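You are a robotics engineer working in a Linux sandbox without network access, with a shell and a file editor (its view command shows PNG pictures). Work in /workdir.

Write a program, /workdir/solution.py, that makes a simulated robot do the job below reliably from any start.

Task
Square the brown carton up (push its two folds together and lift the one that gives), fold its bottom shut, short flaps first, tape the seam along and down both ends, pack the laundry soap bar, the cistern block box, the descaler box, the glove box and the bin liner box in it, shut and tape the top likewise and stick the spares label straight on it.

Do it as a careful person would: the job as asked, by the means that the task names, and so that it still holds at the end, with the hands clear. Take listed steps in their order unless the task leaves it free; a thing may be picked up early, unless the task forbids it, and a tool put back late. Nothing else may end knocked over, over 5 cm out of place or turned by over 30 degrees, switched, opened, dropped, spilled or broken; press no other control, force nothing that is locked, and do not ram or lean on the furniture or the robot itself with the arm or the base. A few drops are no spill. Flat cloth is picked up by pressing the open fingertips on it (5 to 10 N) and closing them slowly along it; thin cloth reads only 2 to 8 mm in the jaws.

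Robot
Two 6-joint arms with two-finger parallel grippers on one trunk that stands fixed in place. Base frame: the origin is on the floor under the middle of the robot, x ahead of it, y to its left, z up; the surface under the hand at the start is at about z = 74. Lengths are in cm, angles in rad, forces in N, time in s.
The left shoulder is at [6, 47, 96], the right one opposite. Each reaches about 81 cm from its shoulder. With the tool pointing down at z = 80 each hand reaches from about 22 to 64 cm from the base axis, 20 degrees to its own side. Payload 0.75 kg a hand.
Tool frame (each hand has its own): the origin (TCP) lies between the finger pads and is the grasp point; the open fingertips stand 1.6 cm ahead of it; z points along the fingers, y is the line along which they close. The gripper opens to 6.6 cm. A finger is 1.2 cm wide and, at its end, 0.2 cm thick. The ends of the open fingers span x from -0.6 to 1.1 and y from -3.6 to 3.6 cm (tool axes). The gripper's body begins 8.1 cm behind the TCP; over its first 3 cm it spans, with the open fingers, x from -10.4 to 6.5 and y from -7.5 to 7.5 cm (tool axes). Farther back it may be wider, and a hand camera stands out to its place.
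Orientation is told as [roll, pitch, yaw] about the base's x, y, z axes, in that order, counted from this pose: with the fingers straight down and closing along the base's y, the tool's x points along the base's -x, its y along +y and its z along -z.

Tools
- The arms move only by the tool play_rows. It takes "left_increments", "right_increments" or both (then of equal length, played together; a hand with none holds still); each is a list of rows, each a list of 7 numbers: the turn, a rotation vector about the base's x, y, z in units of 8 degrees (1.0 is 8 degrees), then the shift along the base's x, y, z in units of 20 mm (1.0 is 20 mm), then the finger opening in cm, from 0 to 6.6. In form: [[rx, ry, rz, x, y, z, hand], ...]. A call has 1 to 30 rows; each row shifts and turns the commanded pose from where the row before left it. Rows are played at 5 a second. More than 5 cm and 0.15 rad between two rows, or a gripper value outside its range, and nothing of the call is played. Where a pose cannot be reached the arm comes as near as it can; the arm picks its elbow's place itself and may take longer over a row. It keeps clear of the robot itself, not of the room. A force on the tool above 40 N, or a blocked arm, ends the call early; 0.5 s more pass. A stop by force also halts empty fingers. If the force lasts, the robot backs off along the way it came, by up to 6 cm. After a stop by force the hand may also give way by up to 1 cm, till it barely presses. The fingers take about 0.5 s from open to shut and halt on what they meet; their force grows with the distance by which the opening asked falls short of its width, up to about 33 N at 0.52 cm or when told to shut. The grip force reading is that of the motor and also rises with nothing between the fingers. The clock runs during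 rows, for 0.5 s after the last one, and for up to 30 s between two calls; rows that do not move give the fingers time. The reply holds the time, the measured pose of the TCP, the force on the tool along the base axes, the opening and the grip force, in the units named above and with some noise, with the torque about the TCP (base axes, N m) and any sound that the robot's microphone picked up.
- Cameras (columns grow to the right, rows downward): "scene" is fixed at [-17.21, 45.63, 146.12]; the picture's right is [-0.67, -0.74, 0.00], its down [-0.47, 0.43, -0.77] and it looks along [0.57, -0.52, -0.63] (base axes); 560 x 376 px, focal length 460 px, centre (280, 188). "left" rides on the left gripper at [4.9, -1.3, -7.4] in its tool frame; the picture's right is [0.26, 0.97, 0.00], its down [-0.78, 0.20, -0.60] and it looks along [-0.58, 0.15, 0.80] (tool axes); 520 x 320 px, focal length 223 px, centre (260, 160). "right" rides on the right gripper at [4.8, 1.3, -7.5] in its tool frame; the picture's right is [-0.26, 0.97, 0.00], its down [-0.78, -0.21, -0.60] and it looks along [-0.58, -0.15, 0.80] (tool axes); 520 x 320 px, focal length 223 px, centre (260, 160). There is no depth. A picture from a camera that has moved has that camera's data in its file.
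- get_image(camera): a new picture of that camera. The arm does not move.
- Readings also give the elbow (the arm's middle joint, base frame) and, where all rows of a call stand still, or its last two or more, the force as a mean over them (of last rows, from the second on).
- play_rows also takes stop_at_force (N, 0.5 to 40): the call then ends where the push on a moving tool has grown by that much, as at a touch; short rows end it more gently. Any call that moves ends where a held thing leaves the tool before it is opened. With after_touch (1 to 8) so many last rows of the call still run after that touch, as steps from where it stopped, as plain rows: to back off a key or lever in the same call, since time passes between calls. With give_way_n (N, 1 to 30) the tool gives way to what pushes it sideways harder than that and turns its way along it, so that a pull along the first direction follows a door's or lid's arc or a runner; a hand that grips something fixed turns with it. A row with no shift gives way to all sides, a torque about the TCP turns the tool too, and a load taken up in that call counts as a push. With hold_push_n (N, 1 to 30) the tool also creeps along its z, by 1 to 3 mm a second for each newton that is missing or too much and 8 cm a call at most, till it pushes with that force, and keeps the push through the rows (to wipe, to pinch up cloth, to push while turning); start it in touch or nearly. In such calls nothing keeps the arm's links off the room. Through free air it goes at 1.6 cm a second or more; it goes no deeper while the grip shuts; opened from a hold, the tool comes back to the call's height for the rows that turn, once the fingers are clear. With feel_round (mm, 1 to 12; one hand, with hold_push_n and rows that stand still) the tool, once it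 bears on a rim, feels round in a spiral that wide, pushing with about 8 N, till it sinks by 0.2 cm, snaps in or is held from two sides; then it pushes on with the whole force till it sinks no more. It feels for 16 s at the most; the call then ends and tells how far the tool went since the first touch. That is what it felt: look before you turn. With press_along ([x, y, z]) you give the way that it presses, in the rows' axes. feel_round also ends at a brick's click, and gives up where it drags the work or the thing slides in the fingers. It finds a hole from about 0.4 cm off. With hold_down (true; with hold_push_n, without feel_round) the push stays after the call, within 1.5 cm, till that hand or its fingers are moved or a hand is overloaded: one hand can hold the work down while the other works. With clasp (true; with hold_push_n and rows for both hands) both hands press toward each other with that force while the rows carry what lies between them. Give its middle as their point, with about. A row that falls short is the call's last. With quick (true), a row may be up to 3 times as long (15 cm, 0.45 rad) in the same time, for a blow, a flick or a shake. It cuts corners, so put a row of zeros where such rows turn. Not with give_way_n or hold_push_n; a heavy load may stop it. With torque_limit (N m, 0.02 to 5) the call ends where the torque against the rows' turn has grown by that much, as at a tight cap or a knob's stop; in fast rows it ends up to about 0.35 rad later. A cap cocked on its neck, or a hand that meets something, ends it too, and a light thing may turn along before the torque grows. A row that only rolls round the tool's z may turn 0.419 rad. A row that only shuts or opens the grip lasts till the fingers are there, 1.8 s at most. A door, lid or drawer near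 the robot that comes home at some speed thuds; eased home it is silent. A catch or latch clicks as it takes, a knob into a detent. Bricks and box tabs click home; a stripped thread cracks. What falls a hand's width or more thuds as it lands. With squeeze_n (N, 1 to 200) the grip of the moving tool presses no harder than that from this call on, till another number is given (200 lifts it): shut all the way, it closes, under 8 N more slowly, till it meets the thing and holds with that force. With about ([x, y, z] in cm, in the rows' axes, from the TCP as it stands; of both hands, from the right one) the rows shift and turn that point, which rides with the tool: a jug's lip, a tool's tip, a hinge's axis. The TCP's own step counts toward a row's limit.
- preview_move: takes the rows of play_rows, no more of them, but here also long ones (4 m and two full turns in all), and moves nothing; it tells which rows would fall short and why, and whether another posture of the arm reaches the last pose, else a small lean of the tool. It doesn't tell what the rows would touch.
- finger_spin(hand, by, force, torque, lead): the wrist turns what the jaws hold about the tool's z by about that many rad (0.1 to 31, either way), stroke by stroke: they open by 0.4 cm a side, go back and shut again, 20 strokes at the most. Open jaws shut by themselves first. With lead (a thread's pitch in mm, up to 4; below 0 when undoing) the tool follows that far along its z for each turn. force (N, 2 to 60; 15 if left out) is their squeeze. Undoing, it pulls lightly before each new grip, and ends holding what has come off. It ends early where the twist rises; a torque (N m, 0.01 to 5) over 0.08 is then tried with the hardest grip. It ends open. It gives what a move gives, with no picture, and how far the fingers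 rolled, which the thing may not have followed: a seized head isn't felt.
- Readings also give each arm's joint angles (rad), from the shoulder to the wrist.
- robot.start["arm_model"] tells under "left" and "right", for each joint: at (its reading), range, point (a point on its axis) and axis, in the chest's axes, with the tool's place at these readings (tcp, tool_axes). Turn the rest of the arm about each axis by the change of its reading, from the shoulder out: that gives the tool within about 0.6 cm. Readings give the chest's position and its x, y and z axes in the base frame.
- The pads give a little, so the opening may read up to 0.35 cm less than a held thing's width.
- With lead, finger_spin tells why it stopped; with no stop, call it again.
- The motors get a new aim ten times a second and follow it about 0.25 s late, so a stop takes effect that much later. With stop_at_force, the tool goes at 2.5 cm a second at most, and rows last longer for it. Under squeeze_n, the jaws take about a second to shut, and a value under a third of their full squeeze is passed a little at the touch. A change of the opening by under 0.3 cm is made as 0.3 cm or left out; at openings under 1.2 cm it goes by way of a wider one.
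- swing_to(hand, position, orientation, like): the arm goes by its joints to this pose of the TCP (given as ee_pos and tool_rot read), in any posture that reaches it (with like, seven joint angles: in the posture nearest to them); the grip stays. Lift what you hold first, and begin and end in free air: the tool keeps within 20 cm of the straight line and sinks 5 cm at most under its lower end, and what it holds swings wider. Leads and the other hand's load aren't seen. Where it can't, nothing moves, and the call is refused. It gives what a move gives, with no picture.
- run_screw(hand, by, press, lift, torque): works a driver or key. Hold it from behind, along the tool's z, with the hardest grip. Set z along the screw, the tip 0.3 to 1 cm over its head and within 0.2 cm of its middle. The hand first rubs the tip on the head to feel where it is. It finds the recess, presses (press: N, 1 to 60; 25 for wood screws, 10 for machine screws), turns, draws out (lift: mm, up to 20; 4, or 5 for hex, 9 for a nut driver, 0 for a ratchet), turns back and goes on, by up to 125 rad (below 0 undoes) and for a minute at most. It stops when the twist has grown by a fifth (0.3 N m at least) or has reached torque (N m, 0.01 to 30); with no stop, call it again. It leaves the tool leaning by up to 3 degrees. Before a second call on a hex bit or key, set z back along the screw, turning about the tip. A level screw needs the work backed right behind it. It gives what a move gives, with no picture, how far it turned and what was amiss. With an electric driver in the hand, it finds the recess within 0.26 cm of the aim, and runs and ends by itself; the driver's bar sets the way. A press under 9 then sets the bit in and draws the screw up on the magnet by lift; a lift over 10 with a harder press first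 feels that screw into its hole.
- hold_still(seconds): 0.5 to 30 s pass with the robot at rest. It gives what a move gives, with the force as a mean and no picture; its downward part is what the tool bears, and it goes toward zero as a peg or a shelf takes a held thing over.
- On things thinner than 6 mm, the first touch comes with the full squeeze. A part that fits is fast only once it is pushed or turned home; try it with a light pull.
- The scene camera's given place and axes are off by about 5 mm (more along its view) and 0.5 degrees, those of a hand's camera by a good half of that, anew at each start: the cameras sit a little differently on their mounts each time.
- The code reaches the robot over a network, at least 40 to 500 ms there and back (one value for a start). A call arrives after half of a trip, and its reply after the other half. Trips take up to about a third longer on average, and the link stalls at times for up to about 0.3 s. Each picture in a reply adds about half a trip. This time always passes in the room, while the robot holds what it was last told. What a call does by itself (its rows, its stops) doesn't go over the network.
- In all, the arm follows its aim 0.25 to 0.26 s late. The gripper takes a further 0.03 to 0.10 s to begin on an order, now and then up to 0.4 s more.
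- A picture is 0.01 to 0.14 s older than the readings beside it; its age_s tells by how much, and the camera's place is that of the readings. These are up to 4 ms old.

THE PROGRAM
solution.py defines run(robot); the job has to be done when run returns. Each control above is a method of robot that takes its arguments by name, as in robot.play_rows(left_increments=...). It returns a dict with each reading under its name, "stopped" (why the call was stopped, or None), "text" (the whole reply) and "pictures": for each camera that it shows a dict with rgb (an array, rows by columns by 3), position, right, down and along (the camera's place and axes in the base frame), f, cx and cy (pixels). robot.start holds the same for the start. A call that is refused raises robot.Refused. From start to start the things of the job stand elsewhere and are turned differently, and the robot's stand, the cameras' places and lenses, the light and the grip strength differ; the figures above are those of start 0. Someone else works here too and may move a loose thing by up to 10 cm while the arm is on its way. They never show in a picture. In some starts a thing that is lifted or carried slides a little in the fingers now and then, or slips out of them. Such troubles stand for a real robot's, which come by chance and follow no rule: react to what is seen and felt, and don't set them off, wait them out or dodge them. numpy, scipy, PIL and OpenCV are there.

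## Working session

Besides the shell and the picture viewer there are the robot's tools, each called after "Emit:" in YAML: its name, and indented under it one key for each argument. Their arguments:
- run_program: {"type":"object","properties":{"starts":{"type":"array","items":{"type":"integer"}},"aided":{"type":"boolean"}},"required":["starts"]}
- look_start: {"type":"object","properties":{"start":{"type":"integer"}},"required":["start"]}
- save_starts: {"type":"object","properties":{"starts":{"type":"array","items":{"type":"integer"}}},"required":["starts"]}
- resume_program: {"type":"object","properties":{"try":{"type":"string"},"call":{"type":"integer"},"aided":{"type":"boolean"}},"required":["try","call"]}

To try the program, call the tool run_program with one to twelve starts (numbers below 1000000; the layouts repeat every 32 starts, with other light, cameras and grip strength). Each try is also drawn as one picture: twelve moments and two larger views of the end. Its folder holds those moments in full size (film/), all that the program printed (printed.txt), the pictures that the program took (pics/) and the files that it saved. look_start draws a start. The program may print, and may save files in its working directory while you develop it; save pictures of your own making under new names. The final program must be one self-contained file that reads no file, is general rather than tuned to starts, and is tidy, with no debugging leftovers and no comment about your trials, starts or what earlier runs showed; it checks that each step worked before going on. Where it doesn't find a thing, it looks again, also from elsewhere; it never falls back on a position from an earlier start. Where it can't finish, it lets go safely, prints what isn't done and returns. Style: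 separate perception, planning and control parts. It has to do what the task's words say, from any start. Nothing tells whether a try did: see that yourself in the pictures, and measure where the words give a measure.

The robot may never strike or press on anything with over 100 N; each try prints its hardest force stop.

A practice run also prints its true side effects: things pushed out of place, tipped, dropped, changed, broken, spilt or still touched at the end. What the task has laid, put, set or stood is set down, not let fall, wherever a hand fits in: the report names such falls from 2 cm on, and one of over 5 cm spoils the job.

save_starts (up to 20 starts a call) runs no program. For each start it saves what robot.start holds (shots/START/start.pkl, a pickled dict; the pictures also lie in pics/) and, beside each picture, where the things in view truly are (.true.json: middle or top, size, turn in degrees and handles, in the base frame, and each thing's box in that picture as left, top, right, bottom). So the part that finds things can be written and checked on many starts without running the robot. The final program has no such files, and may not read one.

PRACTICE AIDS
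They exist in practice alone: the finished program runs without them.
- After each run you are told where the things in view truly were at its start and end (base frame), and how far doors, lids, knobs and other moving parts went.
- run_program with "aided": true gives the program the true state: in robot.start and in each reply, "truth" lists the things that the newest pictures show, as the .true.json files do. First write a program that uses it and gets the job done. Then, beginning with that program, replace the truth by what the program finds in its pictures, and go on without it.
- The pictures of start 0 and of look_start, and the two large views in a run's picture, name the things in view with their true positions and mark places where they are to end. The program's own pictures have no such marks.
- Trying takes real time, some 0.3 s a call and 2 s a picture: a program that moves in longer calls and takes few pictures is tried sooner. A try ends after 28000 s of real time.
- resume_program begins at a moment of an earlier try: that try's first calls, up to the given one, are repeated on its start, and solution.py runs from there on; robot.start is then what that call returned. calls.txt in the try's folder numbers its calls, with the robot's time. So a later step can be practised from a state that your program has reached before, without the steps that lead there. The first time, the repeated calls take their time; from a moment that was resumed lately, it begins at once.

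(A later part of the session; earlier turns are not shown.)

```bash
cd /workdir && cat src/c_*.py src/e_*.py
```

```text
# ======================================================================
# Planning: free moves
# ======================================================================

PLATFORM = span((-30, -65, 60), (17.7, 65, 83))


def body_balls(hand, q, grip, load=None):
    """Centres and radii of balls that cover an arm, its gripper and its load."""
    p, R, points, _ = forward(hand, q)
    local = gripper_points(grip) if load is None else np.vstack([gripper_points(grip), load])
    links = np.vstack([np.linspace(points[0], points[2], 7)[4:], np.linspace(points[2], points[3], 8)[1:]])
    return np.vstack([local @ R.T + p, links]), np.r_[np.zeros(len(local)), np.full(len(links), 4.5)]


class Room:
    """What one arm has to keep clear of."""

    def __init__(self, hand, table, blocks, other_arm, grip, load):
        self.hand, self.table, self.grip, self.load = hand, table, grip, load
        self.blocks = [PLATFORM, Block(shoulder(hand) - 6 * Z, np.eye(3), (16, 16, 20)), *blocks]
        self.other_arm = other_arm

    def clearance(self, q):
        centres, radii = body_balls(self.hand, q, self.grip, self.load)
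        gaps = [centres[:, 2] - self.table] + [b.distance(centres) for b in self.blocks]
        if self.other_arm is not None:
            gaps.append((cdist(centres, self.other_arm[0]) - self.other_arm[1]).min(1) - 2.0)
        return (np.min(gaps, axis=0) - radii).min()

    def is_free(self, a, b, margin):
        """Whether the straight way in joint space keeps the margin, or what its ends have of it."""
        n = int(np.abs((b - a) * (60, 60, 45, 25, 25, 20)).sum() / 4) + 2
        first, last = (min(margin, self.clearance(q) - 0.3) for q in (a, b))
        order = sorted(range(1, n), key=lambda k: (k % 4, abs(k - n / 2)))
        return all(self.clearance(a + (b - a) * k / n) >= min(margin, first + 0.2 * (k - 1), last + 0.2 * (n - 1 - k))
                   for k in order)

    def route(self, start, goal, margin=2.5):
        """Joint-space waypoints from start to goal, or None."""
        if self.is_free(start, goal, margin):
            return [start, goal]
        stops = []
        for q in (start, goal):
            p, R = forward(self.hand, q)[:2]
            inward = unit((shoulder(self.hand) - p) * (1, 1, 0))
            for by in (6 * Z, -7 * R[:, 2], 10 * Z + 6 * inward, 18 * Z + 12 * inward, 8 * Z + 15 * SIDE[self.hand]):
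                stops += postures(self.hand, Pose(p + by, R, 0))
        rng = np.random.default_rng(0)
        for spread in np.linspace(0.15, 0.7, 60):
            q = start + (goal - start) * rng.uniform() + rng.normal(0, spread, 6) - vec(0, 0.3, 0, 0, 0, 0)
            stops.append(np.clip(q, JOINT_LOW + 0.25, JOINT_HIGH - 0.1))
        nodes = [start, goal] + [q for q in stops if abs(q[4]) > 0.3 and self.clearance(q) > margin + 0.5]
        cost = cdist(*[np.array(nodes) * (2, 2, 1.5, 0.7, 1, 0.5)] * 2) + 0.3
        checked = {(0, 1)}
        cost[0, 1] = np.inf
        for _ in range(300):
            before = csgraph.dijkstra(cost, indices=0, return_predecessors=True)[1]
            if before[1] < 0:
                return None
            chain = [1]
            while chain[0] != 0:
                chain.insert(0, before[chain[0]])
            for a, b in zip(chain, chain[1:]):
                if (a, b) not in checked and not self.is_free(nodes[a], nodes[b], margin):
                    cost[a, b] = np.inf
                    break
                checked.add((a, b))
            else:
                return [nodes[k] for k in chain]
        return None


def joint_steps(hand, a, b):
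    """An eased run of joint angles from a (left out) to b, each step fit for a row."""
    n = 2
    while True:
        run = [a + (b - a) * (1 - np.cos(np.pi * k / n)) / 2 for k in range(n + 1)]
        poses = [forward(hand, q)[:2] for q in run]
        if np.abs(np.diff(run, axis=0)).max() < 0.2 and all(
                np.linalg.norm(u[0] - v[0]) < 3.2 and np.trace(u[1] @ v[1].T) > 1 + 2 * np.cos(0.12)
                for u, v in zip(poses, poses[1:])):
            return run[1:]
        n += 1 + n // 6


def hindrance(world, paths, moved=(), ignore=()):
    """What a plan costs in reach and room, and which loose things are in its way.

    `moved` are the blocks through which a carried thing passes.
    """
    freedom = min(ease(hand, path) for hand, path in paths)
    if freedom < 0.03:
        return np.inf, []
    poses = [pose for _, path in paths for pose in path]
    hands = np.array([gripper_points(pose.grip) @ pose.R.T + pose.p for pose in poses])
    points = np.vstack([*hands, *(block.surface() for block in moved)])
    gaps = {name: block.distance(points[points[:, 2] < block.top + 3]).min(initial=3)
            for name, block in {**world.things, "platform": PLATFORM}.items() if name not in ignore}
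    in_way = [name for name in ITEMS if gaps.pop(name, 3) < 1]
    room = min(hands[:, 2 * len(FINGER):, 2].min() - world.table + 0.3, *gaps.values())
    return len(in_way) + 10 * max(0, 0.2 - freedom) + 4 * max(0, 1.5 - room) ** 2, in_way


def easiest(options, cost_of):
    """The option that costs least, and the loose things in its way. Options come in the order of preference."""
    best = np.inf, None, []
    for option in options:
        cost, in_way = cost_of(option)
        if cost < best[0] - 0.05:
            best = cost, option, in_way
        if cost < 0.05:
            break
    if best[1] is None:
        raise Failure("the arms cannot reach")
    return best[1:]


# ======================================================================
# Control
# ======================================================================

class Arm:
    """One arm: where it is meant to be, where it is read to be, and what it was told.

    The joints trail their aim by their friction and sag under their weight, so the
    aim is put ahead of the wanted pose by as much.
    """

    def __init__(self, hand, reading, calibration):
        self.hand, self.calibration = hand, calibration
        self.load, self.contact = None, np.zeros(3)
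        self.slack, self.push = np.zeros(6), np.zeros(3)
        self.read(reading)
        self.grip = self.opening if reading[hand + "_grip_force"] < 3 else 0.0
        self.restart()
        self.aim = self.aim_for(self.q)

    def read(self, reading):
        self.opening = reading[self.hand + "_opening"]
        R = Rotation.from_euler("xyz", reading[self.hand + "_tool_rot"]).as_matrix() @ DOWN
        self.read_pose = Frame(reading[self.hand + "_ee_pos"], R)
        self.q_read = np.delete(reading[self.hand + "_joint angles"], 2)
        self.at = self.calibration.on_arm(self.hand, self.q_read, self.read_pose)

    @property
    def want(self):
        return Pose(*forward(self.hand, self.q)[:2], self.grip, self.push)

    @property
    def give(self):
        """How far something holds the tool off its wanted place."""
        return self.at.p - self.want.p

    @property
    def lowest_tip(self):
        return min(self.at.out([(0, side * self.opening / 2, TIP) for side in (1, -1)]), key=lambda p: p[2])

    def stands_on(self, height):
        """A fingertip that rests on a known height tells the arm's own height best."""
        error = np.clip(height - self.lowest_tip[2], -0.5, 0.5) * Z
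        self.calibration.foot[self.hand] += error
        self.at.p += error

    def aim_for(self, q):
        p, R, points, axes = forward(self.hand, q)
        sag = GRAVITY_SAG * np.cross(axes, p - points)[:, 2]
        bend = np.cross(axes, p + R @ self.contact - points) @ self.push / STIFFNESS
        ahead = FRICTION_LAG * self.slack + sag + bend
        p, R = forward(self.hand, q + ahead - self.calibration.offset[self.hand])[:2]
        return Frame(p - self.calibration.foot[self.hand], R)

    def row_to(self, q, grip, push=np.zeros(3)):
        self.push = push
        self.slack = np.clip(self.slack + (q - self.q) / np.radians(0.1), -1, 1)
        aim = self.aim_for(q)
        turn, shift = to_rotvec(aim.R @ self.aim.R.T), aim.p - self.aim.p
        part = 1 / max(1, np.linalg.norm(turn) / 0.148, np.linalg.norm(shift) / 4.9)
        self.aim = Frame(self.aim.p + part * shift, from_rotvec(part * turn) @ self.aim.R)
        self.q, self.grip = q, float(np.clip(grip, 0, OPEN))
        return [*(np.degrees(part * turn) / 8).tolist(), *(part * shift / 2).tolist(), self.grip]

    def learn_offset(self):
        """In free air, what is left of the error is an error in the recorded aim."""
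        twist = to_rotvec(self.at.R @ self.want.R.T)
        gain = 1.0 if np.linalg.norm(self.give) > 0.4 else 0.6
        self.aim = Frame(self.aim.p + gain * self.give, from_rotvec(gain * twist) @ self.aim.R)

    def restart(self):
        """Take the place where the arm has stopped as the wanted one."""
        q = self.q_read + self.calibration.offset[self.hand]
        self.q, self.aim = (track(self.hand, [self.at], q) or [q])[0], self.read_pose


class Body:
    """Both arms, moved along paths of poses."""

    def __init__(self, robot, world, calibration):
        self.robot, self.world = robot, world
        self.arm = {hand: Arm(hand, robot.start, calibration) for hand in HANDS}
        self.reply = robot.start

    def take(self, reply):
        self.reply = reply
        for arm in self.arm.values():
            arm.read(reply)

    def play(self, runs, free=False, **options):
        """Play runs of (joint angles, grip) by hand; True if all of it was played."""
        length = max(len(run) for run in runs.values())
        calls = int(np.ceil(length / 30))
        for part in np.array_split(np.arange(length), calls):
            rows = {hand + "_increments": [self.arm[hand].row_to(*run[min(k, len(run) - 1)]) for k in part]
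                    for hand, run in runs.items()}
            self.take(self.robot.play_rows(**rows, **options))
            if self.reply["stopped"] or "out of reach" in self.reply["text"]:
                for hand in HANDS if self.reply["stopped"] else runs:
                    self.arm[hand].restart()
                return False
        if free:
            for hand in runs:
                self.arm[hand].learn_offset()
        return True

    def follow(self, paths, **options):
        """Follow a path of poses with each named hand, at the same time."""
        runs, lead_in = {}, {hand: line(self.arm[hand].want, path[0]) for hand, path in paths.items()}
        longest = max(map(len, lead_in.values()))
        for hand, path in paths.items():
            path = lead_in[hand] + lead_in[hand][-1:] * (longest - len(lead_in[hand])) + path[1:]
            joints = track(hand, path, self.arm[hand].q)
            if joints is None:
                raise Failure(f"the {hand} arm cannot follow its path")
            runs[hand] = [(q, pose.grip, pose.push) for q, pose in zip(joints, path)]
        played = self.play(runs, **options)
        if not played and "stop_at_force" not in options:
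            raise Stopped(f"a move ended early ({self.reply['stopped'] or 'out of reach'})")
        return played

    def move(self, hand, pose, step=1.5, **options):
        return self.follow({hand: line(self.arm[hand].want, pose, step)}, **options)

    def nudge(self, hand, by, step=1.5, **options):
        return self.move(hand, shifted(self.arm[hand].want, by), step, **options)

    def grip(self, hand, opening, **options):
        self.play({hand: [(self.arm[hand].q, opening, self.arm[hand].push)] * (8 if options else 3)}, **options)
        return self.arm[hand].opening

    def wait(self, seconds):
        self.take(self.robot.hold_still(seconds=seconds))

    def room(self, hand, grip=OPEN, ignore=(), alone=False):
        other = self.arm[OTHER[hand]]
        balls = None if alone else body_balls(other.hand, other.q, other.grip, other.load)
        return Room(hand, self.world.table, self.world.obstacles(ignore), balls, grip, self.arm[hand].load)

    def swing(self, hand, q):
        arm = self.arm[hand]
        aim = arm.aim_for(q)
        try:
            self.take(self.robot.swing_to(hand=hand, position=aim.p.tolist(), like=np.insert(q, 2, 0).tolist(),
                                          orientation=Rotation.from_matrix(aim.R @ DOWN).as_euler("xyz").tolist()))
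        except self.robot.Refused:
            return False
        arm.q, arm.aim = q, aim
        return True

    def drive(self, hand, stops, grip):
        """Go through joint-space stops. Rows cannot tell how a straight wrist is to bend, so a swing takes it past."""
        run = [q for a, b in zip([self.arm[hand].q, *stops], stops) for q in joint_steps(hand, a, b)]
        while run:
            bent = [abs(q[4]) > 0.22 for q in run] + [False, True]
            first = bent.index(False)
            past = bent.index(True, first)
            if past >= len(run):
                return self.play({hand: [(q, grip) for q in run]})
            if first and not self.play({hand: [(q, grip) for q in run[:first]]}):
                return False
            run = run[past:] if self.swing(hand, run[past]) else run[first:]
            if abs(run[0][4]) <= 0.22:
                return self.play({hand: [(q, grip) for q in run]})
        return True

    def travel(self, hand, path, ignore=()):
        """Go through free air to the beginning of a path, in a posture fit for all of it."""
        arm, grip = self.arm[hand], path[0].grip
        room = self.room(hand, grip, ignore)
        for _ in range(3):
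            goals = sorted(entries(hand, path), key=lambda q: np.abs(q - arm.q).sum() + 3 * (q[4] * arm.q[4] < 0))
            route = next(filter(None, (room.route(arm.q, goal) for goal in goals if room.clearance(goal) > 0)), None)
            if route is None:
                raise Failure(f"the {hand} arm finds no way to where it has to go")
            if self.drive(hand, route[1:], grip) and np.linalg.norm(arm.give) < 3:
                arm.learn_offset()
                if np.abs(arm.q_read - arm.q).max() < 0.5:
                    return
            arm.restart()
        raise Failure(f"the {hand} arm is held up on its way")
```

```bash
cd /workdir && cat src/d_*.py
```

```text
# ======================================================================
# Planning: the hands' paths at the carton
# ======================================================================

HALF_LENGTH, HALF_WIDTH, WALL, FLAP = 12.2, 8.7, 10.6, 8.3


def chained(stages):
    """Stages of keys, each beginning with the last key of the one before."""
    before = [[]] + [keys[-1:] for keys in stages.values()]
    return {stage: last + keys for last, (stage, keys) in zip(before, stages.items())}


def upright(x, y, z, yaw):
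    return Frame((x, y, z), rot(Z, yaw))


Folds = namedtuple("Folds", "x y z yaw opening slant left right skew grip left_depth right_depth squeeze gap",
                   defaults=(0, -70, -70, 0, OPEN, 0.7, 0, 0, 0))


def fold_pose(hand, *key):
    """A hand with its lower fingertip at one of the two folds of the carton, seen as a four-sided tube.

    x, y is the tube's middle, z the height of its lowest edge and yaw the way from the left
    fold to the right one. Its walls stand at `opening` to each other, the lower long one at
    `slant`. `left` and `right` tell how steeply the hands point, the depths how far past the
    folds their fingertips reach.
    """
    k, inward = Folds(*key), SIDE[hand][1]

    def way(angle, sign=1):
        return vec(sign * cosd(angle), 0, sind(angle))
    long, short = 12.1 * way(k.slant), 8.6 * way(k.slant + k.opening)
    slope, depth, skew = (k.left, k.left_depth, k.skew) if hand == "left" else (k.right, k.right_depth, 0)
    z, across = way(slope, inward), inward * unit(long + short)
    tips = -inward * (long + short) - k.gap * across + depth * z + k.grip / 2 * way(slope + 90, inward)
    R = tool_axes(z, -Y) @ rot(Y, -skew)
    tube = upright(k.x, k.y, k.z + 0.4 + short[2] - long[2], k.yaw)
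    return tube.pose(Pose(tips - TIP * R[:, 2], R, k.grip, k.squeeze * across))


def squaring_keys(flat, bed, skew, rise=0.0):
    """By stages, from above the flat carton to the squared tube, lying on a long wall at `bed`.

    The right fold gives only if it is pushed at the height of its crease; `rise` trims that height.
    """
    def lying(opening, **more):
        middle = flat.out(8.6 * (cosd(opening) - 1) * X)
        return Folds(*middle, flat.yaw, opening, skew=skew, right_depth=-rise)._replace(**more)
    apart, pressed = lying(2, gap=1.2), lying(2, squeeze=11)
    ajar = lying(40, left=-45, right=-72, squeeze=4, left_depth=0.5)
    lifted = lying(70, z=flat.p[2] + 1, slant=-25, left=-15, right=-35, grip=2, squeeze=3.5, left_depth=0.1)
    square = Folds(*bed.p + Z, bed.yaw, 95, -36, 0, -30, grip=1.5, left_depth=0.1, squeeze=3)
    bent = square._replace(opening=132, slant=-45, left=5, squeeze=2)
    tipped = square._replace(z=bed.p[2], opening=98, slant=-12, left=-30, right=-50, grip=0)
    down = tipped._replace(opening=82, slant=0, left=-48, right=-60, squeeze=0)
    return {
        "reach": [apart._replace(z=apart.z + 9), apart._replace(z=apart.z + 1.5)],
        "touch": [apart._replace(z=apart.z + 1.5), apart._replace(right_depth=1.5)],
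        "press": [apart, lying(2), pressed],
        "open": [pressed, lying(12, left=-67, right=-72, squeeze=11), lying(25, left=-57, right=-75, squeeze=7), ajar],
        "bend": [ajar, lying(52, slant=-8, left=-33, right=-55, grip=3, squeeze=3.5, left_depth=0.1), lifted, square, bent],
        "lay": [bent, square._replace(opening=108, z=bed.p[2], grip=0), tipped, down],
        "leave": [down, down._replace(gap=3, z=down.z + 2.5), down._replace(gap=5, z=down.z + 14)]}


def carry_pose(x, y, z, yaw, roll, pitch, lean, along):
    """The right hand pinching a long flap of the tube whose middle is at x, y, z; at roll 90 it lies, that flap on top."""
    R = rot(Y, -lean) @ DOWN
    tips = vec(along, -HALF_WIDTH, WALL / 2 + FLAP - 3.4)
    return Frame((x, y, z), rot(Z, yaw) @ rot(Y, pitch) @ rot(X, -roll)).pose(Pose(tips - TIP * R[:, 2], R, 0))


def standing_up(bed, goal, lean):
    """From the tube lying on its bed to the tube on end at the goal."""
    yaw, over = bed.yaw + 180, bed.p + 23 * Z
    keys = [(*bed.p + 9 * Z, yaw, 90), (*bed.p + 14 * Z, yaw, 85), (*over, yaw - 10, 45), (*over, yaw - 45, 5),
            (*goal.p + 23 * Z, goal.yaw, 0), (*goal.p + (WALL / 2 + FLAP + 0.2) * Z, goal.yaw, 0)]
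    return sweep(carry_pose, [(*key, 0, lean, 0) for key in keys])


def short_flap_pose(hinge, outward, toward_arm, radius, angle, lean, grip, tilt=14, past=2.0):
    """The outer fingertip on a short flap at some angle, with the hand leaning inward."""
    def along(a):
        return Z * cosd(a) - outward * sind(a)
    z = -(along(lean) * cosd(tilt) + toward_arm * sind(tilt))
    tip = hinge + radius * along(angle) - past * toward_arm
    return Pose(tip - TIP * z - along(lean - 90) * grip / 2, tool_axes(z, toward_arm), grip)


def wedge_pose(height, grip=OPEN, along=0.0, across=5.3, tilt=4):
    """Carton frame: the right hand's open fingers in the gap between the short flaps."""
    z = -Y * sind(tilt) - Z * cosd(tilt)
    return Pose(vec(along, -across, height) - TIP * z, tool_axes(z, Y), grip)


def long_flap_pose(hand, along, radius, angle, slope, sole, grip, down=0.0, push=0.0):
    """Carton frame: a hand from its side, on that side's long flap by the point `sole` cm behind its lower fingertip."""
    side = SIDE[hand]
    z = -side * cosd(slope) - Z * sind(slope)
    up = Z * cosd(slope) - side * sind(slope)
    touch = X * along + side * (HALF_WIDTH - radius * sind(angle)) + Z * (0.2 + radius * cosd(angle) + 0.2 * sind(angle))
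    return Pose(touch + (sole - TIP) * z + (grip / 2 + 0.2 + 0.47 * sole) * up, tool_axes(z, X), grip,
                -down * Z - push * side)


def long_flap_keys(hand):
    """By stages. The flap is drawn over by its edge under some pressure, which keeps the light carton from sliding.

    A finger that slid on the flap would drag the carton, so it changes its hold only above the sprung-back flap.
    """
    def by_edge(angle, down=0):
        return 8.3, angle, 26, 2.5, OPEN, down

    def by_tip(angle, down=0, radius=5.5):
        return radius, angle, 40, 0, OPEN, down
    clear = (9.5, 32, 40, 0, OPEN)
    stages = {
        "draw": [(12, 0, 10, 2.5, 2), (8.3, 0, 10, 2.5, 2), (8.3, 0, 10, 2.5, 2, 10), (8.3, 10, 10, 2.5, 2, 10, 2),
                 (8.3, 25, 12, 2.5, 2, 6, 1), (8.3, 42, 15, 2.5, 2, 4), (8.3, 58, 20, 2.5, 2, 3)],
        "crease": [(8.3, 58, 20, 2.5, 2, 3), (8.3, 70, 26, 2.5, 2, 2), by_edge(82, 2), by_edge(90, 6)],
        "hold": [by_edge(90, 6), by_edge(38), clear, by_tip(35), by_tip(90), by_tip(90, 6)],
        "both": [by_tip(90, 6), by_tip(35), clear, by_edge(38), by_edge(90), by_edge(90, 7)],
        "aside": [by_edge(90, 7), by_edge(65), (4, 40, 30, 0, 0), (3.5, 90, 30, 0, 0), (3.5, 90, 30, 0, 0, 9)]}
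    along = -7.5 if hand == "left" else 6.0
    return {stage: [(along, *key, 0, 0)[:8] for key in keys] for stage, keys in stages.items()}


def long_flap_path(tube, hand, *stages):
    keys = [key for stage in stages for key in long_flap_keys(hand)[stage]]
    return [tube.pose(pose) for pose in sweep(partial(long_flap_pose, hand), keys)]


def clasp_pose(hand, x, y, z, yaw, roll, gap, squeeze):
    """Both open fingertips on the long wall of the hand's side. Their pads grip it only end on."""
    side = SIDE[hand]
    R = tool_axes(-side, rot(Y, roll) @ -Z)
    return upright(x, y, z, yaw).pose(Pose(side * (HALF_WIDTH + 0.2 + gap + TIP), R, OPEN, -squeeze * side))


def tipping_keys(tube, rest):
    """By stages, from the carton on its top flaps to the carton on its far end wall, with its middle at `rest`."""
    start, end = tube.out((-4.5, 0, -3.5)), rest.out((WALL / 2 - 3.5, 0, 4.5))
    return chained({
        "reach": [(*start + 8 * Z, tube.yaw, 0, 2.5, 0), (*start, tube.yaw, 0, 1.2, 0)],
        "lift": [(*start, tube.yaw, 0, 0, 0), (*start, tube.yaw, 0, 0, 9), (*start + 9 * Z, tube.yaw, 0, 0, 9)],
        "turn": [(*end + 9 * Z, rest.yaw, 90, 0, 9)],
        "lower": [(*end, rest.yaw, 90, 0, 9), (*end, rest.yaw, 90, 0, 0), (*end, rest.yaw, 90, 4, 0)]})


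def righting(rest, goal):
    """From the carton on its end wall to the carton on its bottom at the goal."""
    keys = [(*rest.p, rest.yaw, -90), (*rest.p + 5 * Z, rest.yaw, -85), (*(rest.p + goal.p) / 2 + 11 * Z, rest.yaw, -45),
            (*goal.p + 13 * Z + 2 * X, goal.yaw, -10), (*goal.p + 10 * Z, goal.yaw, 0),
            (*goal.p + (WALL / 2 + 0.7) * Z, goal.yaw, 0)]
    return sweep(carry_pose, [(*key[:4], 0, key[4], -8, 3) for key in keys])


# ======================================================================
# Planning: the things to be packed
# ======================================================================

# Each thing's place on the carton's floor, how far ahead of its middle it is gripped, and how the hand
# tilts toward the robot and leans to the left so that the gripper's body fits between the flaps.
Slot = namedtuple("Slot", "x y ahead tilt lean")
SLOTS = dict(zip(ITEMS, (Slot(6.0, -4.8, -1.0, 28, 25), Slot(-5.8, -5.5, 1.5, 0, 25), Slot(6.8, 0.5, -1.2, 33, 0),
                         Slot(-5.6, 5.3, 1.3, 0, -25), Slot(-4.6, 0.0, 0.6, 0, 0))))
BITE = 1.9


def item_grasp(item, ahead, tilt, turn):
    """Fingers across a thing that lies flat."""
    R = item.R @ rot(Z, turn)
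    tool = R @ rot(Y, -tilt) @ DOWN
    return Pose(item.p + R @ vec(ahead, 0, item.size[2] / 2 - BITE) - TIP * tool[:, 2], tool, OPEN)


def packing_pose(x, tilt, y, height, lean, grip):
    """Carton frame, on the table: the fingertips at a place in the open carton."""
    R = rot(X, -lean) @ rot(Y, -tilt) @ DOWN
    return Pose(vec(x, y, height) - TIP * R[:, 2], R, grip)


def packing_paths(floor, name):
    """By stages: in over the flap on the hand's side, down until the thing's lower edge is on the floor, and out."""
    slot, ((_, width, height), hand) = SLOTS[name], ITEMS[name]
    side, free = SIDE[hand][1], width + 0.9
    low = 0.8 + (height - BITE) * cosd(slot.lean) + width / 2 * abs(sind(slot.lean))
    way = [(side * y, z, side * 25) for y, z in ((-1, 25), (-2, 18.5), (-4.3, 15.5), (-4.3, 11))] + [(slot.y, 7.5, slot.lean)]
    stages = {"in": [(*key, 0) for key in way], "down": [(*way[-1], 0), (slot.y, low, slot.lean, 0)],
              "out": [(*key, free) for key in [(slot.y, low, slot.lean)] + way[::-1]]}
    return {stage: [floor.pose(pose) for pose in sweep(partial(packing_pose, slot.x + slot.ahead, slot.tilt), keys)]
            for stage, keys in stages.items()}


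# ======================================================================
# Planning: the tape gun
# ======================================================================

# The gun's frame: origin where the handle begins, x toward the roller, y toward the roll, z up as it lies.
GUN = "red tape gun"
ROLLER, NOSE = vec(16.2, -3.3, 0), vec(17.2, -3.3, -2.9)
GUN_BODY = np.vstack([span((-13.3, -1.1, -1.1), (0, 1.1, 1.1)).surface(), span((0, -2, -2.9), (11, 8, 2.9)).surface(),
                      span((11, -4.5, -2.9), (17.4, 0, 2.9)).surface()])
GUN_GRASP = Pose(vec(-1.7, 0, -0.5), tool_axes(rot(Y, -15) @ -Z, X), 0.0)
GUN_IN_TOOL = Frame(-GUN_GRASP.p @ GUN_GRASP.R, GUN_GRASP.R.T)


def holding(gun, held, push=np.zeros(3)):
    """The tool's pose that puts the gun, which lies at `held` in the tool's frame, at `gun`."""
    R = gun.R @ held.R.T
    return Pose(gun.p - R @ held.p, R, 0.0, push)


def gun_raising(gun, held):
    """From lying to steep, with the nose on the table: a level gun would swivel in the jaws."""
    def at(pitch, back):
        R = gun.R @ rot(Y, pitch)
        return holding(Frame(gun.out(NOSE - back * X) - R @ NOSE, R), held)
    return sweep(at, [(0, 0), (52, 9.5 + np.clip(gun.p[0] - 36, 0, 16))], 0.8, 0.05)


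def gun_swing():
    """Joint angles by which the hanging gun goes round the outside to the taping posture."""
    poses = [tool_axes(rot(Z, a) @ X, -Z) for a in (-100, 60)]
    return [next(q for q in postures("right", Pose(vec(34, -42, 113) + HAND_LENGTH * R[:, 2], R, 0)) if q[3] < 0)
            for R in poses]


def roller_pose(held, along, height, lean, push_along=0.0, push_up=0.0):
    """Carton frame: the gun with its roller at a place on the seam's plane, its handle leaning toward the robot."""
    u, v = X * sind(lean) - Z * cosd(lean), X * cosd(lean) + Z * sind(lean)
    R = np.column_stack([u, v, np.cross(u, v)])
    return holding(Frame(vec(along, 0, height) - R @ ROLLER, R), held, vec(push_along, 0, push_up))


def taping_keys(lean):
    """By stages: up the far end wall, along the seam toward the robot, and down the near end wall at `lean`.

    The roller clears each corner unloaded, because it would climb back over the edge under the push.
    """
    stages = {
        "reach": [(17, 5, 10), (15.5, -3, 3), (14.8, -4.3, 3)],
        "far end": [(13.5, -4.3, 0), (13.5, -4.3, 0, -6, 0), (13.5, -2.5, 0, -6, 1), (13.5, -0.3, 0, -6, 1),
                    (13.5, 0, 0, 0, 1)],
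        "far half": [(13.5, 2, 0, 0, 3), (12, 2.6, 0, -1, 2), (11.5, 1.6, 0, 0, -6), (7, 1.6, -8, -1, -6),
                     (1, 1.6, -8, -1, -6)],
        "near half": [(-6, 1.6, -5, -1, -6), (-11.2, 1.6, 5, -1, -6), (-11.2, 1.6, 20, 0, -2), (-11.5, 1.6, lean, 0, -1),
                      (-14.3, 1.2, lean), (-14.3, -1.3, lean, 0, -1)],
        "near end": [(-13.5, -1.3, lean, 0, -1), (-13.5, -1.3, lean, 6, -1), (-13.5, -4.8, lean, 6, -1),
                     (-13.5, -4.8, lean)],
        "cut": [(-16.5, -3.5, lean), (-18, 9, lean)]}
    return chained({stage: [(*key, 0, 0)[:5] for key in keys] for stage, keys in stages.items()})


# ======================================================================
# Planning: the label
# ======================================================================

LABEL_LENGTH, LABEL_WIDTH, LABEL_BITE = 11.4, 7.6, 1.3


def label_pose(ahead, height, slope, grip):
    """Label frame, x away from the robot: the fingers over and under the label's near end."""
    z = X * cosd(slope) - Z * sind(slope)
    return Pose(vec(LABEL_BITE - LABEL_LENGTH / 2 + ahead, 0, height) - TIP * z, tool_axes(z, -Y), grip)


def rubbing_pose(x, y, height, down):
    """Label frame: the right hand's shut fingertips on the label, leaning so that they glide on it."""
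    R = rot(X, 28) @ rot(Z, -90) @ DOWN
    return Pose(vec(x, y, height + 0.3) - TIP * R[:, 2], R, 0, -down * Z)


# ======================================================================
# Planning: places to look from
# ======================================================================

def camera_mount(hand):
    """A hand camera's frame in its tool's frame."""
    s = SIDE[hand][1]
    return Frame((4.83, -1.33 * s, -7.45), tool_axes(vec(-0.58, 0.15 * s, 0.8), vec(0.26 * s, 0.97, 0)))


def gaze(hand, eye, target, spin=0.0):
    """The tool's pose from which its camera, at `eye`, looks at the target."""
    along, mount = unit(vec(*target) - eye), camera_mount(hand)
    ahead = unit((eye - shoulder(hand)) * (1, 1, 0))
    R = rot(along, spin) @ tool_axes(along, np.cross(along, ahead + Z)) @ mount.R.T
    return Pose(eye - R @ mount.p, R, OPEN)
```

```bash
cd /workdir && cat src/f_*.py src/dev.py src/devend.py src/exp.py; cat dev/b dev/S.py dev/v dev/l
```

```text
# ======================================================================
# The job
# ======================================================================

class Job:
    """The steps of the job, each made of looking, planning and moving."""

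    def __init__(self, robot, world, body):
        self.robot, self.world, self.body, self.arm = robot, world, body, body.arm

    def rest(self, hand):
        self.body.travel(hand, [Pose(vec(30, 0, 104) + 46 * SIDE[hand], DOWN, OPEN)])

    def square_up(self, bed):
        flat = self.find_flat()

        def paths(stage, rise=0.0, way=1):
            return sweep_both(fold_pose, squaring_keys(flat, bed, 0, rise)[stage][::way], 0.8)
        for hand in HANDS:
            self.body.travel(hand, sum((paths(stage)[hand] for stage in squaring_keys(flat, bed, 0)), []))
        self.body.follow(paths("reach"), free=True)
        self.body.follow(paths("touch"))
        for arm in self.arm.values():
            arm.stands_on(self.world.table)
        self.prise(paths)
        for stage in ('bend','lay','leave'):
          for k in zip(*(lambda a:(a,a[1:]))(squaring_keys(flat, bed, 0)[stage])):
            self.body.follow(sweep_both(fold_pose,k,.8)); self.note(k[1].opening)
          if stage=='bend': self.body.wait(8)

    def prise(self, paths):
        """Push the folds together and lift the right one, until they have come nearer to each other."""
        def apart():
            return np.linalg.norm(self.arm["left"].lowest_tip - self.arm["right"].lowest_tip)
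        rise = 0.1
        for height in (1.08, 1.08, 1.08, 0.97, 0.97, 1.2, 1.2, 1.08):
            self.body.follow(paths("press", rise))
            miss, before = self.world.table + height - self.arm["right"].lowest_tip[2], apart()
            self.note(f'miss {miss:.2f} {before:.2f}')
            if abs(miss) < 0.14:
                self.body.follow(paths("open", rise))
                self.note(f'apart {apart():.2f}')
                if apart() < before - 1.2:
                    return
                self.body.follow(paths("open", rise, -1))
            self.body.follow(paths("press", rise, -1))
            rise += np.clip(0.8 * miss, -0.3, 0.3)
        raise Failure("the carton does not open")

    def carry(self, path):
        """Pinch the carton by a long flap, take it along the path and let it go."""
        ready = shifted(path[0], Z - 6 * path[0].R[:, 2], OPEN)
        self.body.travel("right", [ready] + line(ready, path[0]) + path)
        self.body.move("right", path[0]._replace(grip=OPEN), free=True)
        self.body.grip("right", 0)
        self.note(self.arm['right'].opening)
        for k in range(0,len(path),15): self.body.follow({"right": path[k:k+15]}); self.note(k)
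        self.body.grip("right", 3)
        self.body.nudge("right", 8 * Z)

    def fold_short_flap(self, end, most=140):
        tube = self.find_tube()
        lean = 25 * (end > 0)
        outward, hinge = end * tube.R @ rot(Z, tube.shear) @ X, tube.out(end * HALF_LENGTH * X)

        def path(*keys):
            return sweep(lambda *key: short_flap_pose(hinge, outward, np.cross(outward, Z) * end, *key), keys)
        pinch = path((5.5, 0, lean, 0))[0]
        over = [(5.5, 0, lean, 0), (5.5, lean, lean, 0), (5.5, 62, 55, 0), (5.5, 68, 42, OPEN), (5.5, 80, 15, OPEN),
                (5.5, 95, 0, OPEN), (5.5, 115, 0, OPEN), (5.5, most, 0, OPEN)]
        back = path(over[-1], (5.5, 90, 0, OPEN), (5.5, 55, 0, OPEN))
        self.body.travel("right", [shifted(pinch, 7 * Z, 4 + lean / 8)] + path(*over) + back)
        self.body.move("right", shifted(pinch, 0, 4 + lean / 8))
        self.body.grip("right", 0)
        self.body.follow({"right": path(*over)})
        self.note('over')
        self.body.wait(8)
        self.body.follow({"right": back})
        self.body.nudge("right", 8 * Z)

    def shut_long_flaps(self):
        """Fold the left flap while the right hand keeps the short ones down, then the right; the left hand holds both."""
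        tube = self.find_tube()

        def path(hand, *stages):
            return long_flap_path(tube, hand, *stages)

        def wedge(*keys):
            return [tube.pose(pose) for pose in sweep(wedge_pose, keys)]
        self.body.travel("right", wedge((11,), (-2.5,)))
        self.body.follow({"right": wedge((11,), (4,))}, free=True)
        self.body.travel("left", path("left", *long_flap_keys("left")))
        self.body.follow({"right": wedge((4,), (-2.5,))})
        self.note('wedge')
        self.body.follow({"left": path("left", "draw")})
        self.note('draw')
        self.body.follow({"right": wedge((-2.5, OPEN, 0), (0, 3, 0), (4, 3, 3), (12, 3, 3))})
        self.note('out')
        self.body.follow({"left": path("left", "crease")})
        self.note('crease')
        self.body.wait(4)
        self.body.follow({"left": path("left", "hold")})
        self.note('shut')
        tube = self.find_tube()
        self.body.travel("right", path("right", "draw", "crease", "hold"))
        self.body.follow({"right": path("right", "draw", "crease")})
        self.note('crease')
        self.body.wait(4)
        self.body.follow({"right": path("right", "hold")})
        self.note('shut')
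        self.body.follow({"left": path("left", "both")})
        self.note('both')
        self.body.nudge("right", 6 * Z - 4 * Y)
        self.note('off')

    def take_gun(self):
        gun, arm = self.find_gun(), self.arm["right"]
        for turn in range(0, 31, 2):
            up = gun_raising(Frame(gun.p, gun.R @ rot(Z, turn)), GUN_IN_TOOL)
            path = [shifted(up[0], 8 * Z, 5)] + up
            if any(q[5] > 0 for q in entries("right", path)):
                break
        self.body.travel("right", path)
        self.body.move("right", shifted(up[0], 0, 5))
        self.body.grip("right", 0)
        self.body.follow({"right": up})
        self.body.nudge("right", 8 * Z)
        arm.load = GUN_IN_TOOL.out(GUN_BODY)
        self.gun_home = Frame(gun.p, gun.R @ rot(Z, turn)), arm.q
        self.body.drive("right", gun_swing(), 0)

    def put_gun_back(self):
        arm, (home, over_home) = self.arm["right"], self.gun_home
        outside, taping = gun_swing()
        self.body.travel("right", [Pose(*forward("right", taping)[:2], 0)], ignore=[GUN])
        self.body.drive("right", [taping, outside, over_home], 0)
        down = gun_raising(home, self.gun_in_hand())[::-1]
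        self.body.move("right", shifted(down[0], 3 * Z), free=True)
        self.body.follow({"right": down})
        self.body.grip("right", 5)
        arm.load, arm.contact = None, np.zeros(3)
        self.body.nudge("right", 8 * Z)

    def tape_seam(self, tube, lean):
        arm, keys = self.arm["right"], taping_keys(lean)

        def path(*stages):
            held = self.gun_in_hand()
            arm.contact = held.out(ROLLER)
            stroke = sweep(partial(roller_pose, held), [key for stage in stages for key in keys[stage]], 0.4, 0.05)
            return [tube.pose(pose) for pose in stroke]

        def braced(stage):
            """The holding hand takes up most of the roller's push on an end wall."""
            stroke, hold = path(stage), self.arm["left"].want
            against = [hold._replace(push=hold.push - (pose.push @ tube.R[:, 0]) * 0.6 * tube.R[:, 0]
                                     - abs(pose.push @ tube.R[:, 0]) * 0.5 * Z) for pose in stroke]
            self.body.follow({"right": stroke, "left": against})
            self.note(stage)
        self.body.travel("right", path(*keys), ignore=[GUN])
        self.body.follow({"right": path("reach")}, free=True)
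        braced("far end")
        self.body.follow({"right": path("far half")})
        self.body.follow({"left": long_flap_path(tube, "left", "aside")})
        self.body.follow({"right": path("near half")})
        braced("near end")
        self.body.follow({"right": path("cut")})
        self.body.nudge("left", 7 * Z + 3 * Y)

    def turn_over(self, tube, goal):
        rest = upright(41, tube.p[1], self.world.table + HALF_LENGTH + 0.2, tube.yaw)
        keys = tipping_keys(tube, rest)
        for hand in HANDS:
            self.body.travel(hand, sweep(partial(clasp_pose, hand), sum(keys.values(), [])))
        for stage in keys:
            self.body.follow(sweep_both(clasp_pose, keys[stage]), free=stage == "reach"); self.note(stage)
        self.world.carton = Block(rest.out(-4 * X), rest.R, (20, 18, 25))
        self.rest("left")
        self.carry(righting(rest, goal))

    def pack(self, name, floor):
        hand, slot, item = ITEMS[name].hand, SLOTS[name], self.find_item(name)
        arm = self.arm[hand]

        def reach(turn):
            grasp = item_grasp(item, slot.ahead, slot.tilt, turn)
            return line(grasp, shifted(grasp, 6 * Z))[::-1] + [grasp]
        turn, in_way = easiest((0, 180), lambda turn: hindrance(self.world, [(hand, reach(turn))], ignore=[name]))
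        print(name, turn, hindrance(self.world, [(hand, reach(turn))], ignore=[name]))
        self.body.travel(hand, reach(turn))
        item = self.find_item(name)
        self.body.follow({hand: reach(turn)})
        print(self.body.grip(hand, 0, squeeze_n=14))
        arm.load = arm.at.into(item.surface())
        self.body.nudge(hand, 6 * Z); self.note(self.where(name))
        paths = packing_paths(floor, name)
        self.body.travel(hand, sum(paths.values(), []), ignore=[name])
        self.body.follow({hand: paths["in"]}); self.note(self.where(name))
        self.body.follow({hand: paths["down"]}); self.note(self.where(name))
        self.body.grip(hand, paths["out"][0].grip, squeeze_n=200)
        arm.load = None
        self.body.follow({hand: paths["out"]}); self.note(self.where(name))

# ---- dev ----
import builtins, pickle, time, sys
np.set_printoptions(precision=2,suppress=True,linewidth=200)
_L=open('log.txt','w')
def print(*a): builtins.print(*[round(float(x),2) if isinstance(x,(float,np.floating)) else x for x in a],file=_L,flush=True)
_S=open('replies.pkl','wb')
import io,base64,zlib
class _P(pickle.Pickler):
    def persistent_id(s,o):
        if isinstance(o,type) and o.__module__==Frame.__module__: return o.__name__
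        if isinstance(o,Spy): return '_spy'
class _U(pickle.Unpickler):
    def persistent_load(s,n): return globals()[n]
_K=open('states.pkl','wb')
class Spy:
    def __init__(s,r):
        global _spy; _spy=s; s.r=r; s.start=r.start; s.Refused=r.Refused; s.T={}; s.n=FROM; s.job=None; s.note(r.start)
    def save(s):
        f=io.BytesIO(); _P(f).dump((s.job,s.T)); pickle.dump((s.n,zlib.compress(f.getvalue(),1)),_K); _K.flush()
    def note(s,o):
        s.new={t['name']:t for t in o.get('truth') or []}; s.T.update(s.new)
        pickle.dump({k:v for k,v in o.items() if k!='pictures'},_S); _S.flush()
    def __getattr__(s,k):
        def f(**kw):
            o=getattr(s.r,k)(**kw); s.note(o); s.n+=1; s.save()
            if k!='get_image':
                e=[l[:260] for l in o['text'].split('\n') if l and not l.startswith(('left_','right_','chest','clock','left joints','right joints','stops so'))]
                if e: print('  !',s.n,e)
            return o
        return f
def cs(r,tag=''):
    T=r.new; c=T.get('brown carton',{})
    print(f'  C{r.n}',tag,c.get('centre'),c.get('yaw'),c.get('tilt'),' '.join(''.join(w[0] for w in n.split()[2:4])+f"={t['now']:.0f}" for n,t in sorted(T.items(),key=lambda a:a[0].split()[3:]+a[0].split()) if 'now' in t and abs(t['now'])>2.5 and abs(t['now']-90)>2.5*('wall' in n) and 'right wall' not in n))
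def st(b,tag=''):
    cs(b.robot,f"{tag} "+' '.join(f"{h[0]}{b.arm[h].give.round(1)}" for h in HANDS))
def pic(r,*cams):
    for c in cams or ('scene',): o=r.get_image(camera=c)
    return o['pictures'][c]
def stand(r):
    N={}
    for c in ('scene','left','right'):
        pic(r,c); N.update(r.new)
        if 'brown carton' in N or 'brown carton inside' in N: break
    th=([90+(N['brown carton'+k]['now']-90)*s for k,s in((' left wall',1),(' right wall',1),(' back wall',-1)) if 'brown carton'+k in N]+[90])[0]
    t=N.get('brown carton') or N['brown carton inside']; p=t.get('top') or t['centre']; sg=1 if p[2]>85 else -1
    e2=rot(Z,t['yaw']+sg*th)@X-('top' in t)*rot(Z,t['yaw']+sg*90)@X
    return Frame(vec(*p[:2],93 if sg>0 else 85)+8.7*e2,rot(Z,wrap(t['yaw'],180))),sg*(th-90)
class TW:
    table=74
    def __init__(s,r): s.r=r; s.carton=None
    @property
    def things(s): return {**({'carton':s.carton} if s.carton else {}),**{n:Block(t['centre'],rot(Z,t['yaw']),t['size']) for n,t in s.r.T.items() if 'tilt' in t and 'carton' not in n}}
    def obstacles(s,ignore=()): return [b for n,b in s.things.items() if n not in ignore]
def begin(robot):
    C=Calibration(); C.offset={'right':np.radians([-.99,-.12,.15,3.49,-.5,-.76]),'left':np.radians([-1.54,-.11,-.39,4.38,2.31,-3.63])}; C.foot={'right':vec(-.09,-.36,.03),'left':vec(.37,.17,-.05)}
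    r=Spy(robot); w=TW(r); b=Body(r,w,C); pic(r); return r,w,b
def gun_true(r,b):
    """gun frame in the tool frame, from truth"""
    g=r.new['red tape gun']; T=b.arm['right'].at; h=T.into(g['handles'][0]); d=T.into(g['centre'])-h
    a=np.degrees(np.arctan2(d[2],d[0])); Rg=rot(Y,-a)@(rot(Z,180)@DOWN).T; F=Frame(h+Rg@vec(7.25,0,0),Rg); print('  G',F.out(ROLLER)-GUN_IN_TOOL.out(ROLLER),a,d[1])
    return F
def gun_lying(r):
    g=r.T['red tape gun']; R=rot(Z,g['yaw']); return Frame(g['handles'][0]+R@vec(7.25,0,0),R)
def roller_true(r,b,F):
    g=r.new.get('red tape gun')
    if not g: return None
    w=b.arm['right'].at.R[:,2]*-1; h=vec(*g['handles'][0]); d=unit(g['centre']-h); w=unit(w-d*(w@d)); u=rot(w,-10.3)@d; v=np.cross(w,u)
    ul=F.R.T@u; return F.into(h+23.45*u-3.3*v).round(1),round(float(np.degrees(np.arctan2(ul[0],-ul[2]))))
class TJ(Job):
    def note(s,tag=''): pic(s.robot); st(s.body,str(tag))
    def find_flat(s):
        t=s.robot.T['brown carton']; R=rot(Z,t['yaw']); return Frame(vec(*t['centre'][:2],74)+8.5*R[:,0],R)
    def find_gun(s):
        s.body.travel('right',[Pose(vec(36,-55,94),DOWN,6.6)]); pic(s.robot,'right'); return gun_lying(s.robot)
    def find_item(s,n): pic(s.robot,'scene',ITEMS[n].hand); return s.world.things[n]
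    def where(s,n): pic(s.robot,ITEMS[n].hand); t=s.robot.T[n]; return f"{s.floor.into(t['centre']).round(1)} {t['yaw']} {t['tilt']}"
    def gun_in_hand(s): return GUN_IN_TOOL
    def find_tube(s):
        F,sh=stand(s.robot); F.shear=sh; up=F.p[2]>90; F.p[2]=93 if up else 84.75
        s.world.carton=Block(vec(*F.p[:2],74+(F.p[2]+8.5-74)/2),F.R,(25+17*abs(sind(sh)),17.8,F.p[2]+8.5-74)); print('  tube',F.p,F.yaw,sh); return F
def job(robot):
    if STATE:
        r=Spy(robot); J,r.T=_U(io.BytesIO(zlib.decompress(base64.b64decode(STATE)))).load(); r.job=J; J.body.wait(.5); return r,J.world,J.body,J
    r,w,b=begin(robot); r.job=TJ(r,w,b); return r,w,b,r.job
def corners(r,b):
    g=lambda n:(lambda t:None if t is None else vec(*t['centre']))(r.new.get('brown carton'+n))
    F,K,L,R=g(''),g(' back wall'),g(' left wall'),g(' right wall')
    M=(F+K)/2 if F is not None and K is not None else (L+R)/2 if L is not None and R is not None else None
    if M is None or (F is None and K is None) or (L is None and R is None): return ''
    A=(F if F is not None else 2*M-K)+(L if L is not None else 2*M-R)-M
    return f" A{(b.arm['left'].at.into(A)-1.6*Z).round(1)} C{(b.arm['right'].at.into(2*M-A)-1.6*Z).round(1)}"
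def lab(r,b,tag=''):
    pic(r,'left','scene'); print(r.n,tag,[(n[7:],t['centre'],t['yaw'],t['tilt']) for n,t in r.T.items() if 'spares' in n],b.arm['left'].opening,b.arm['left'].give.round(1),b.arm['right'].give.round(1))
def look(b,hand,eye,target):
    for s in (0,30,-30,60,-60,90,-90,130,-130,180):
        try: b.travel(hand,[gaze(hand,vec(*eye),target,s)]); return pic(b.robot,hand)
        except Failure: pass
    print('no look',eye)
def gunner(J,k0):
    r,b,F,H=J.robot,J.body,J.F,J.H; a=b.arm['right']; last=[k0]; P=lambda *k: F.pose(roller_pose(J.H,*k))
    def go(*K,**o):
      for k in K:
        k=(*k,0,0)[:5]; b.follow({'right':sweep(P,[last[0],k],.4,.05)},**o); last[0]=k; pic(r); t=roller_true(r,b,F); print(r.n,k,F.into(a.at.out(a.contact)).round(1),*(t or ()),a.opening,b.reply['right_moment'][1],r.T['brown carton back wall']['centre'])
    return go

_run=run
def run(robot):
    import traceback
    try: _run(robot)
    except Exception as e: print('EXC',repr(e),[(f.name,f.lineno) for f in traceback.extract_tb(e.__traceback__)[1:]])
def run(robot):
    r,w,b,J=job(robot); F=upright(40.55,-2.75,85.05,-5); w.carton=Block((40.55,-2.75,79.5),F.R,(25,18,11)); L=Frame(F.out((0,4.35,0)),F.R); print(L.p)
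    K=[(0,8,25,0),(0,5,25,0),(0,3,25,0),(0,1.5,25,0),(0,.7,25,0)]
    P=lambda K:[L.pose(p) for p in sweep(label_pose,K,.5)]; Q=lambda *K:[L.pose(p) for p in sweep(rubbing_pose,K,.5)]
    b.nudge('right',8*Z-10*Y); b.travel('right',Q((4,-6,8,0),(4,0,0,0),(-5,0,0,0))); b.travel('left',P(K),ignore=['spares label'])
    for k in zip(K,K[1:]): b.follow({'left':P(k)}); lab(r,b,k[1])
    pic(r,'right')
    b.follow({'right':Q((4,0,3,0),(4,0,0,0),(4,0,0,6),(-1,0,0,6))}); lab(r,b,'press')
    b.grip('left',1.5); lab(r,b,'open'); b.follow({'left':P([(0,1,25,1.5),(-4,1.3,25,1.5),(-6,5,25,1.5)])}); lab(r,b,'away')
    b.follow({'right':Q((-1,0,0,6),(-5.2,0,0,6),(-5.2,0,0,0),(0,-4,8,0))}); lab(r,b,'wiped'); pic(r,'right')
#!/bin/bash
# b [k] [RUN CALL]
rm -f /workdir/v/a.png
cd /workdir; if [ "$1" = k ]; then shift; else cat > src/exp.py; fi
python3 - $1 $2 > /tmp/state.py <<'P'
import sys,glob,pickle,base64
st=None; n=int(sys.argv[2]) if len(sys.argv)>2 else 0
if n:
    try:
        f=open(sorted(glob.glob(f'runs/{sys.argv[1]}*'))[0]+'/states.pkl','rb')
        while st is None:
            k,s=pickle.load(f)
            if k==n: st=base64.b64encode(s).decode()
    except (OSError,EOFError): print('no state',file=sys.stderr)
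print(f'\nFROM={n}; STATE={st!r}')
P
cat src/[a-f]*_*.py /tmp/state.py src/dev.py src/exp.py src/devend.py > solution.py
import glob,pickle,time,sys,json,os
exec(''.join(open(f).read() for f in sorted(glob.glob('/workdir/src/[a-f]_*.py'))))
np.set_printoptions(precision=2,suppress=True,linewidth=200)
def things(n):
    T={}
    for c in ('left','right','scene'): T.update({t['name']:t for t in json.load(open(f'/workdir/shots/{n}/pics/000_{c}.true.json'))['things']})
    return T
def flat_of(n):
    t=things(n)['brown carton inside']; R=rot(Z,t['yaw']); return Frame(vec(*t['top'][:2],74)+R@vec(8.5,4.8,0),R)
def replies(run):
    f=open(sorted(glob.glob(f'/workdir/runs/{run}*'))[-1]+'/replies.pkl','rb'); Rs=[]
    try:
        while 1: Rs.append({**(Rs[-1] if Rs else {}),**pickle.load(f)})
    except EOFError: return Rs
def cal10():
    C=Calibration(); C.offset={'right':np.radians([-.99,-.12,.15,3.49,-.5,-.76]),'left':np.radians([-1.54,-.11,-.39,4.38,2.31,-3.63])}; C.foot={'right':vec(-.09,-.36,.03),'left':vec(.37,.17,-.05)}; return C
def run_view(run,name,C=None):
    from PIL import Image
    f=sorted(glob.glob(f'/workdir/runs/{run}*'))[-1]+'/pics/'+name; j=json.load(open(f+'.json')); j['rgb']=np.array(Image.open(f+'.png').convert('RGB')); cam=name.split('_')[1]; q=None
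    if cam!='scene':
        def d(r):
            R=Rotation.from_euler('xyz',r[cam+'_tool_rot']).as_matrix()@DOWN; return np.linalg.norm(R@camera_mount(cam).p+r[cam+'_ee_pos']-j['position'])
        q=np.delete(min(replies(run),key=d)[cam+'_joint angles'],2)
    v=View(cam,j,q); return C.correct(v) if C else v
def rectify(v,o,u,w,nu,nw,s=20):
    g=np.mgrid[0:nw*s,0:nu*s]/s; P=o+g[1][...,None]*u+g[0][...,None]*w; m=v.project(P).astype(np.float32); return cv2.remap(v.rgb,m[...,0],m[...,1],cv2.INTER_LINEAR)
def show(ims,cols=3,sc=1,names=None):
    sys.path.insert(0,'/workdir/dev'); from mont import mont; from PIL import Image
    mont([Image.fromarray(np.ascontiguousarray(i)) for i in ims],'/workdir/v/a.png',cols,sc,names or ['']*len(ims))
COL={'laundry soap bar':(230,200,0),'cistern block box':(0,80,220),'descaler box':(0,160,60),'glove box':(240,100,160),'bin liner box':(130,60,190),'label feeder':(60,60,60),'spares label':(170,170,170),'red tape gun':(220,0,0)}
def blocks_of(n):
    T=things(n); B={k:Block(t['centre'],rot(Z,t['yaw']),t['size']) for k,t in T.items() if 'tilt' in t and 'brown carton' not in k}
    if 'label feeder' not in B and 'spares label' in B: l=B['spares label']; B['label feeder']=Block(l.out((0,2.5,-3.75)),l.R,(12,11.8,7.5))
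    return B
def top_map(B,s=3):
    im=np.full((70*s,130*s,3),255,np.uint8); px=lambda P:np.round(np.c_[(55-P[:,1])*s,(85-P[:,0])*s]).astype(np.int32)
    for x in range(20,85,10): cv2.line(im,(0,(85-x)*s),(130*s,(85-x)*s),(225,225,225) if x!=40 else (190,190,190))
    for y in range(-70,55,10): cv2.line(im,((55-y)*s,0),((55-y)*s,70*s),(225,225,225) if y else (190,190,190))
    for k,b in B.items():
        P=px(b.out(np.array([(1,1,0),(1,-1,0),(-1,-1,0),(-1,1,0)])*b.size/2))
        cv2.fillPoly(im,[P],COL[k]) if k in COL else cv2.polylines(im,[P],True,(150,90,30) if 'flat' in k else (0,0,0))
    return im,px
class W0:
    table=74
    def __init__(s,n): s.things=blocks_of(n)
def start_views(n):
    s=pickle.load(open(f'/workdir/shots/{n}/start.pkl','rb'))
    return {c:View(c,p,None if c=='scene' else np.delete(s[c+'_joint angles'],2)) for c,p in s['pictures'].items()}
#!/usr/bin/env python3
"""v [cols] [scale] [slice] : montage of the pictures of the newest run (hand pictures turned upright)"""
import sys,glob,os,json
sys.path.insert(0,'/workdir/dev')
from mont import mont
from PIL import Image
run=os.environ.get('RUN')
run=sorted(glob.glob(f'/workdir/runs/{run}*'))[-1] if run else max(glob.glob('/workdir/runs/*'),key=lambda d:int(os.path.basename(d).split('_')[0]))
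f=sorted([x for x in glob.glob(run+'/pics/*.png') if '/000_' not in x],key=lambda x:int(os.path.basename(x).split('_')[0]))
cols=int(sys.argv[1]) if len(sys.argv)>1 else 3; sc=float(sys.argv[2]) if len(sys.argv)>2 else 1
if len(sys.argv)>3:
    a=sys.argv[3]
    if ':' in a: f=eval('f['+a+']')
    elif a.isalpha(): f=[x for x in f if a in os.path.basename(x)]
    elif '-' in a: lo,hi=map(int,a.split('-')); f=[x for x in f if lo<=int(os.path.basename(x).split('_')[0])<=hi]
    else: f=[x for x in f if int(os.path.basename(x).split('_')[0]) in eval('['+a+']')]
ims=[]
for x in f:
    i=Image.open(x).convert('RGB')
    j=x[:-4]+'.json'
    if os.path.exists(j) and json.load(open(j))['down'][2]>0: i=i.rotate(180)
    ims.append(i)
print(run,len(f))
mont(ims,'/workdir/v/a.png',cols,sc,[os.path.basename(x) for x in f])
#!/bin/bash
d=$(ls -d /workdir/runs/* | sort -V | tail -1); echo $d $(tail -1 $d/calls.txt); sed "s/ None None None//; s/bb=90 //; s/fb=90 //; s/lb=90 //; s/rb=90 //; s/np.float64//g; s/array//g" $d/log.txt | cut -c1-${1:-200}
```

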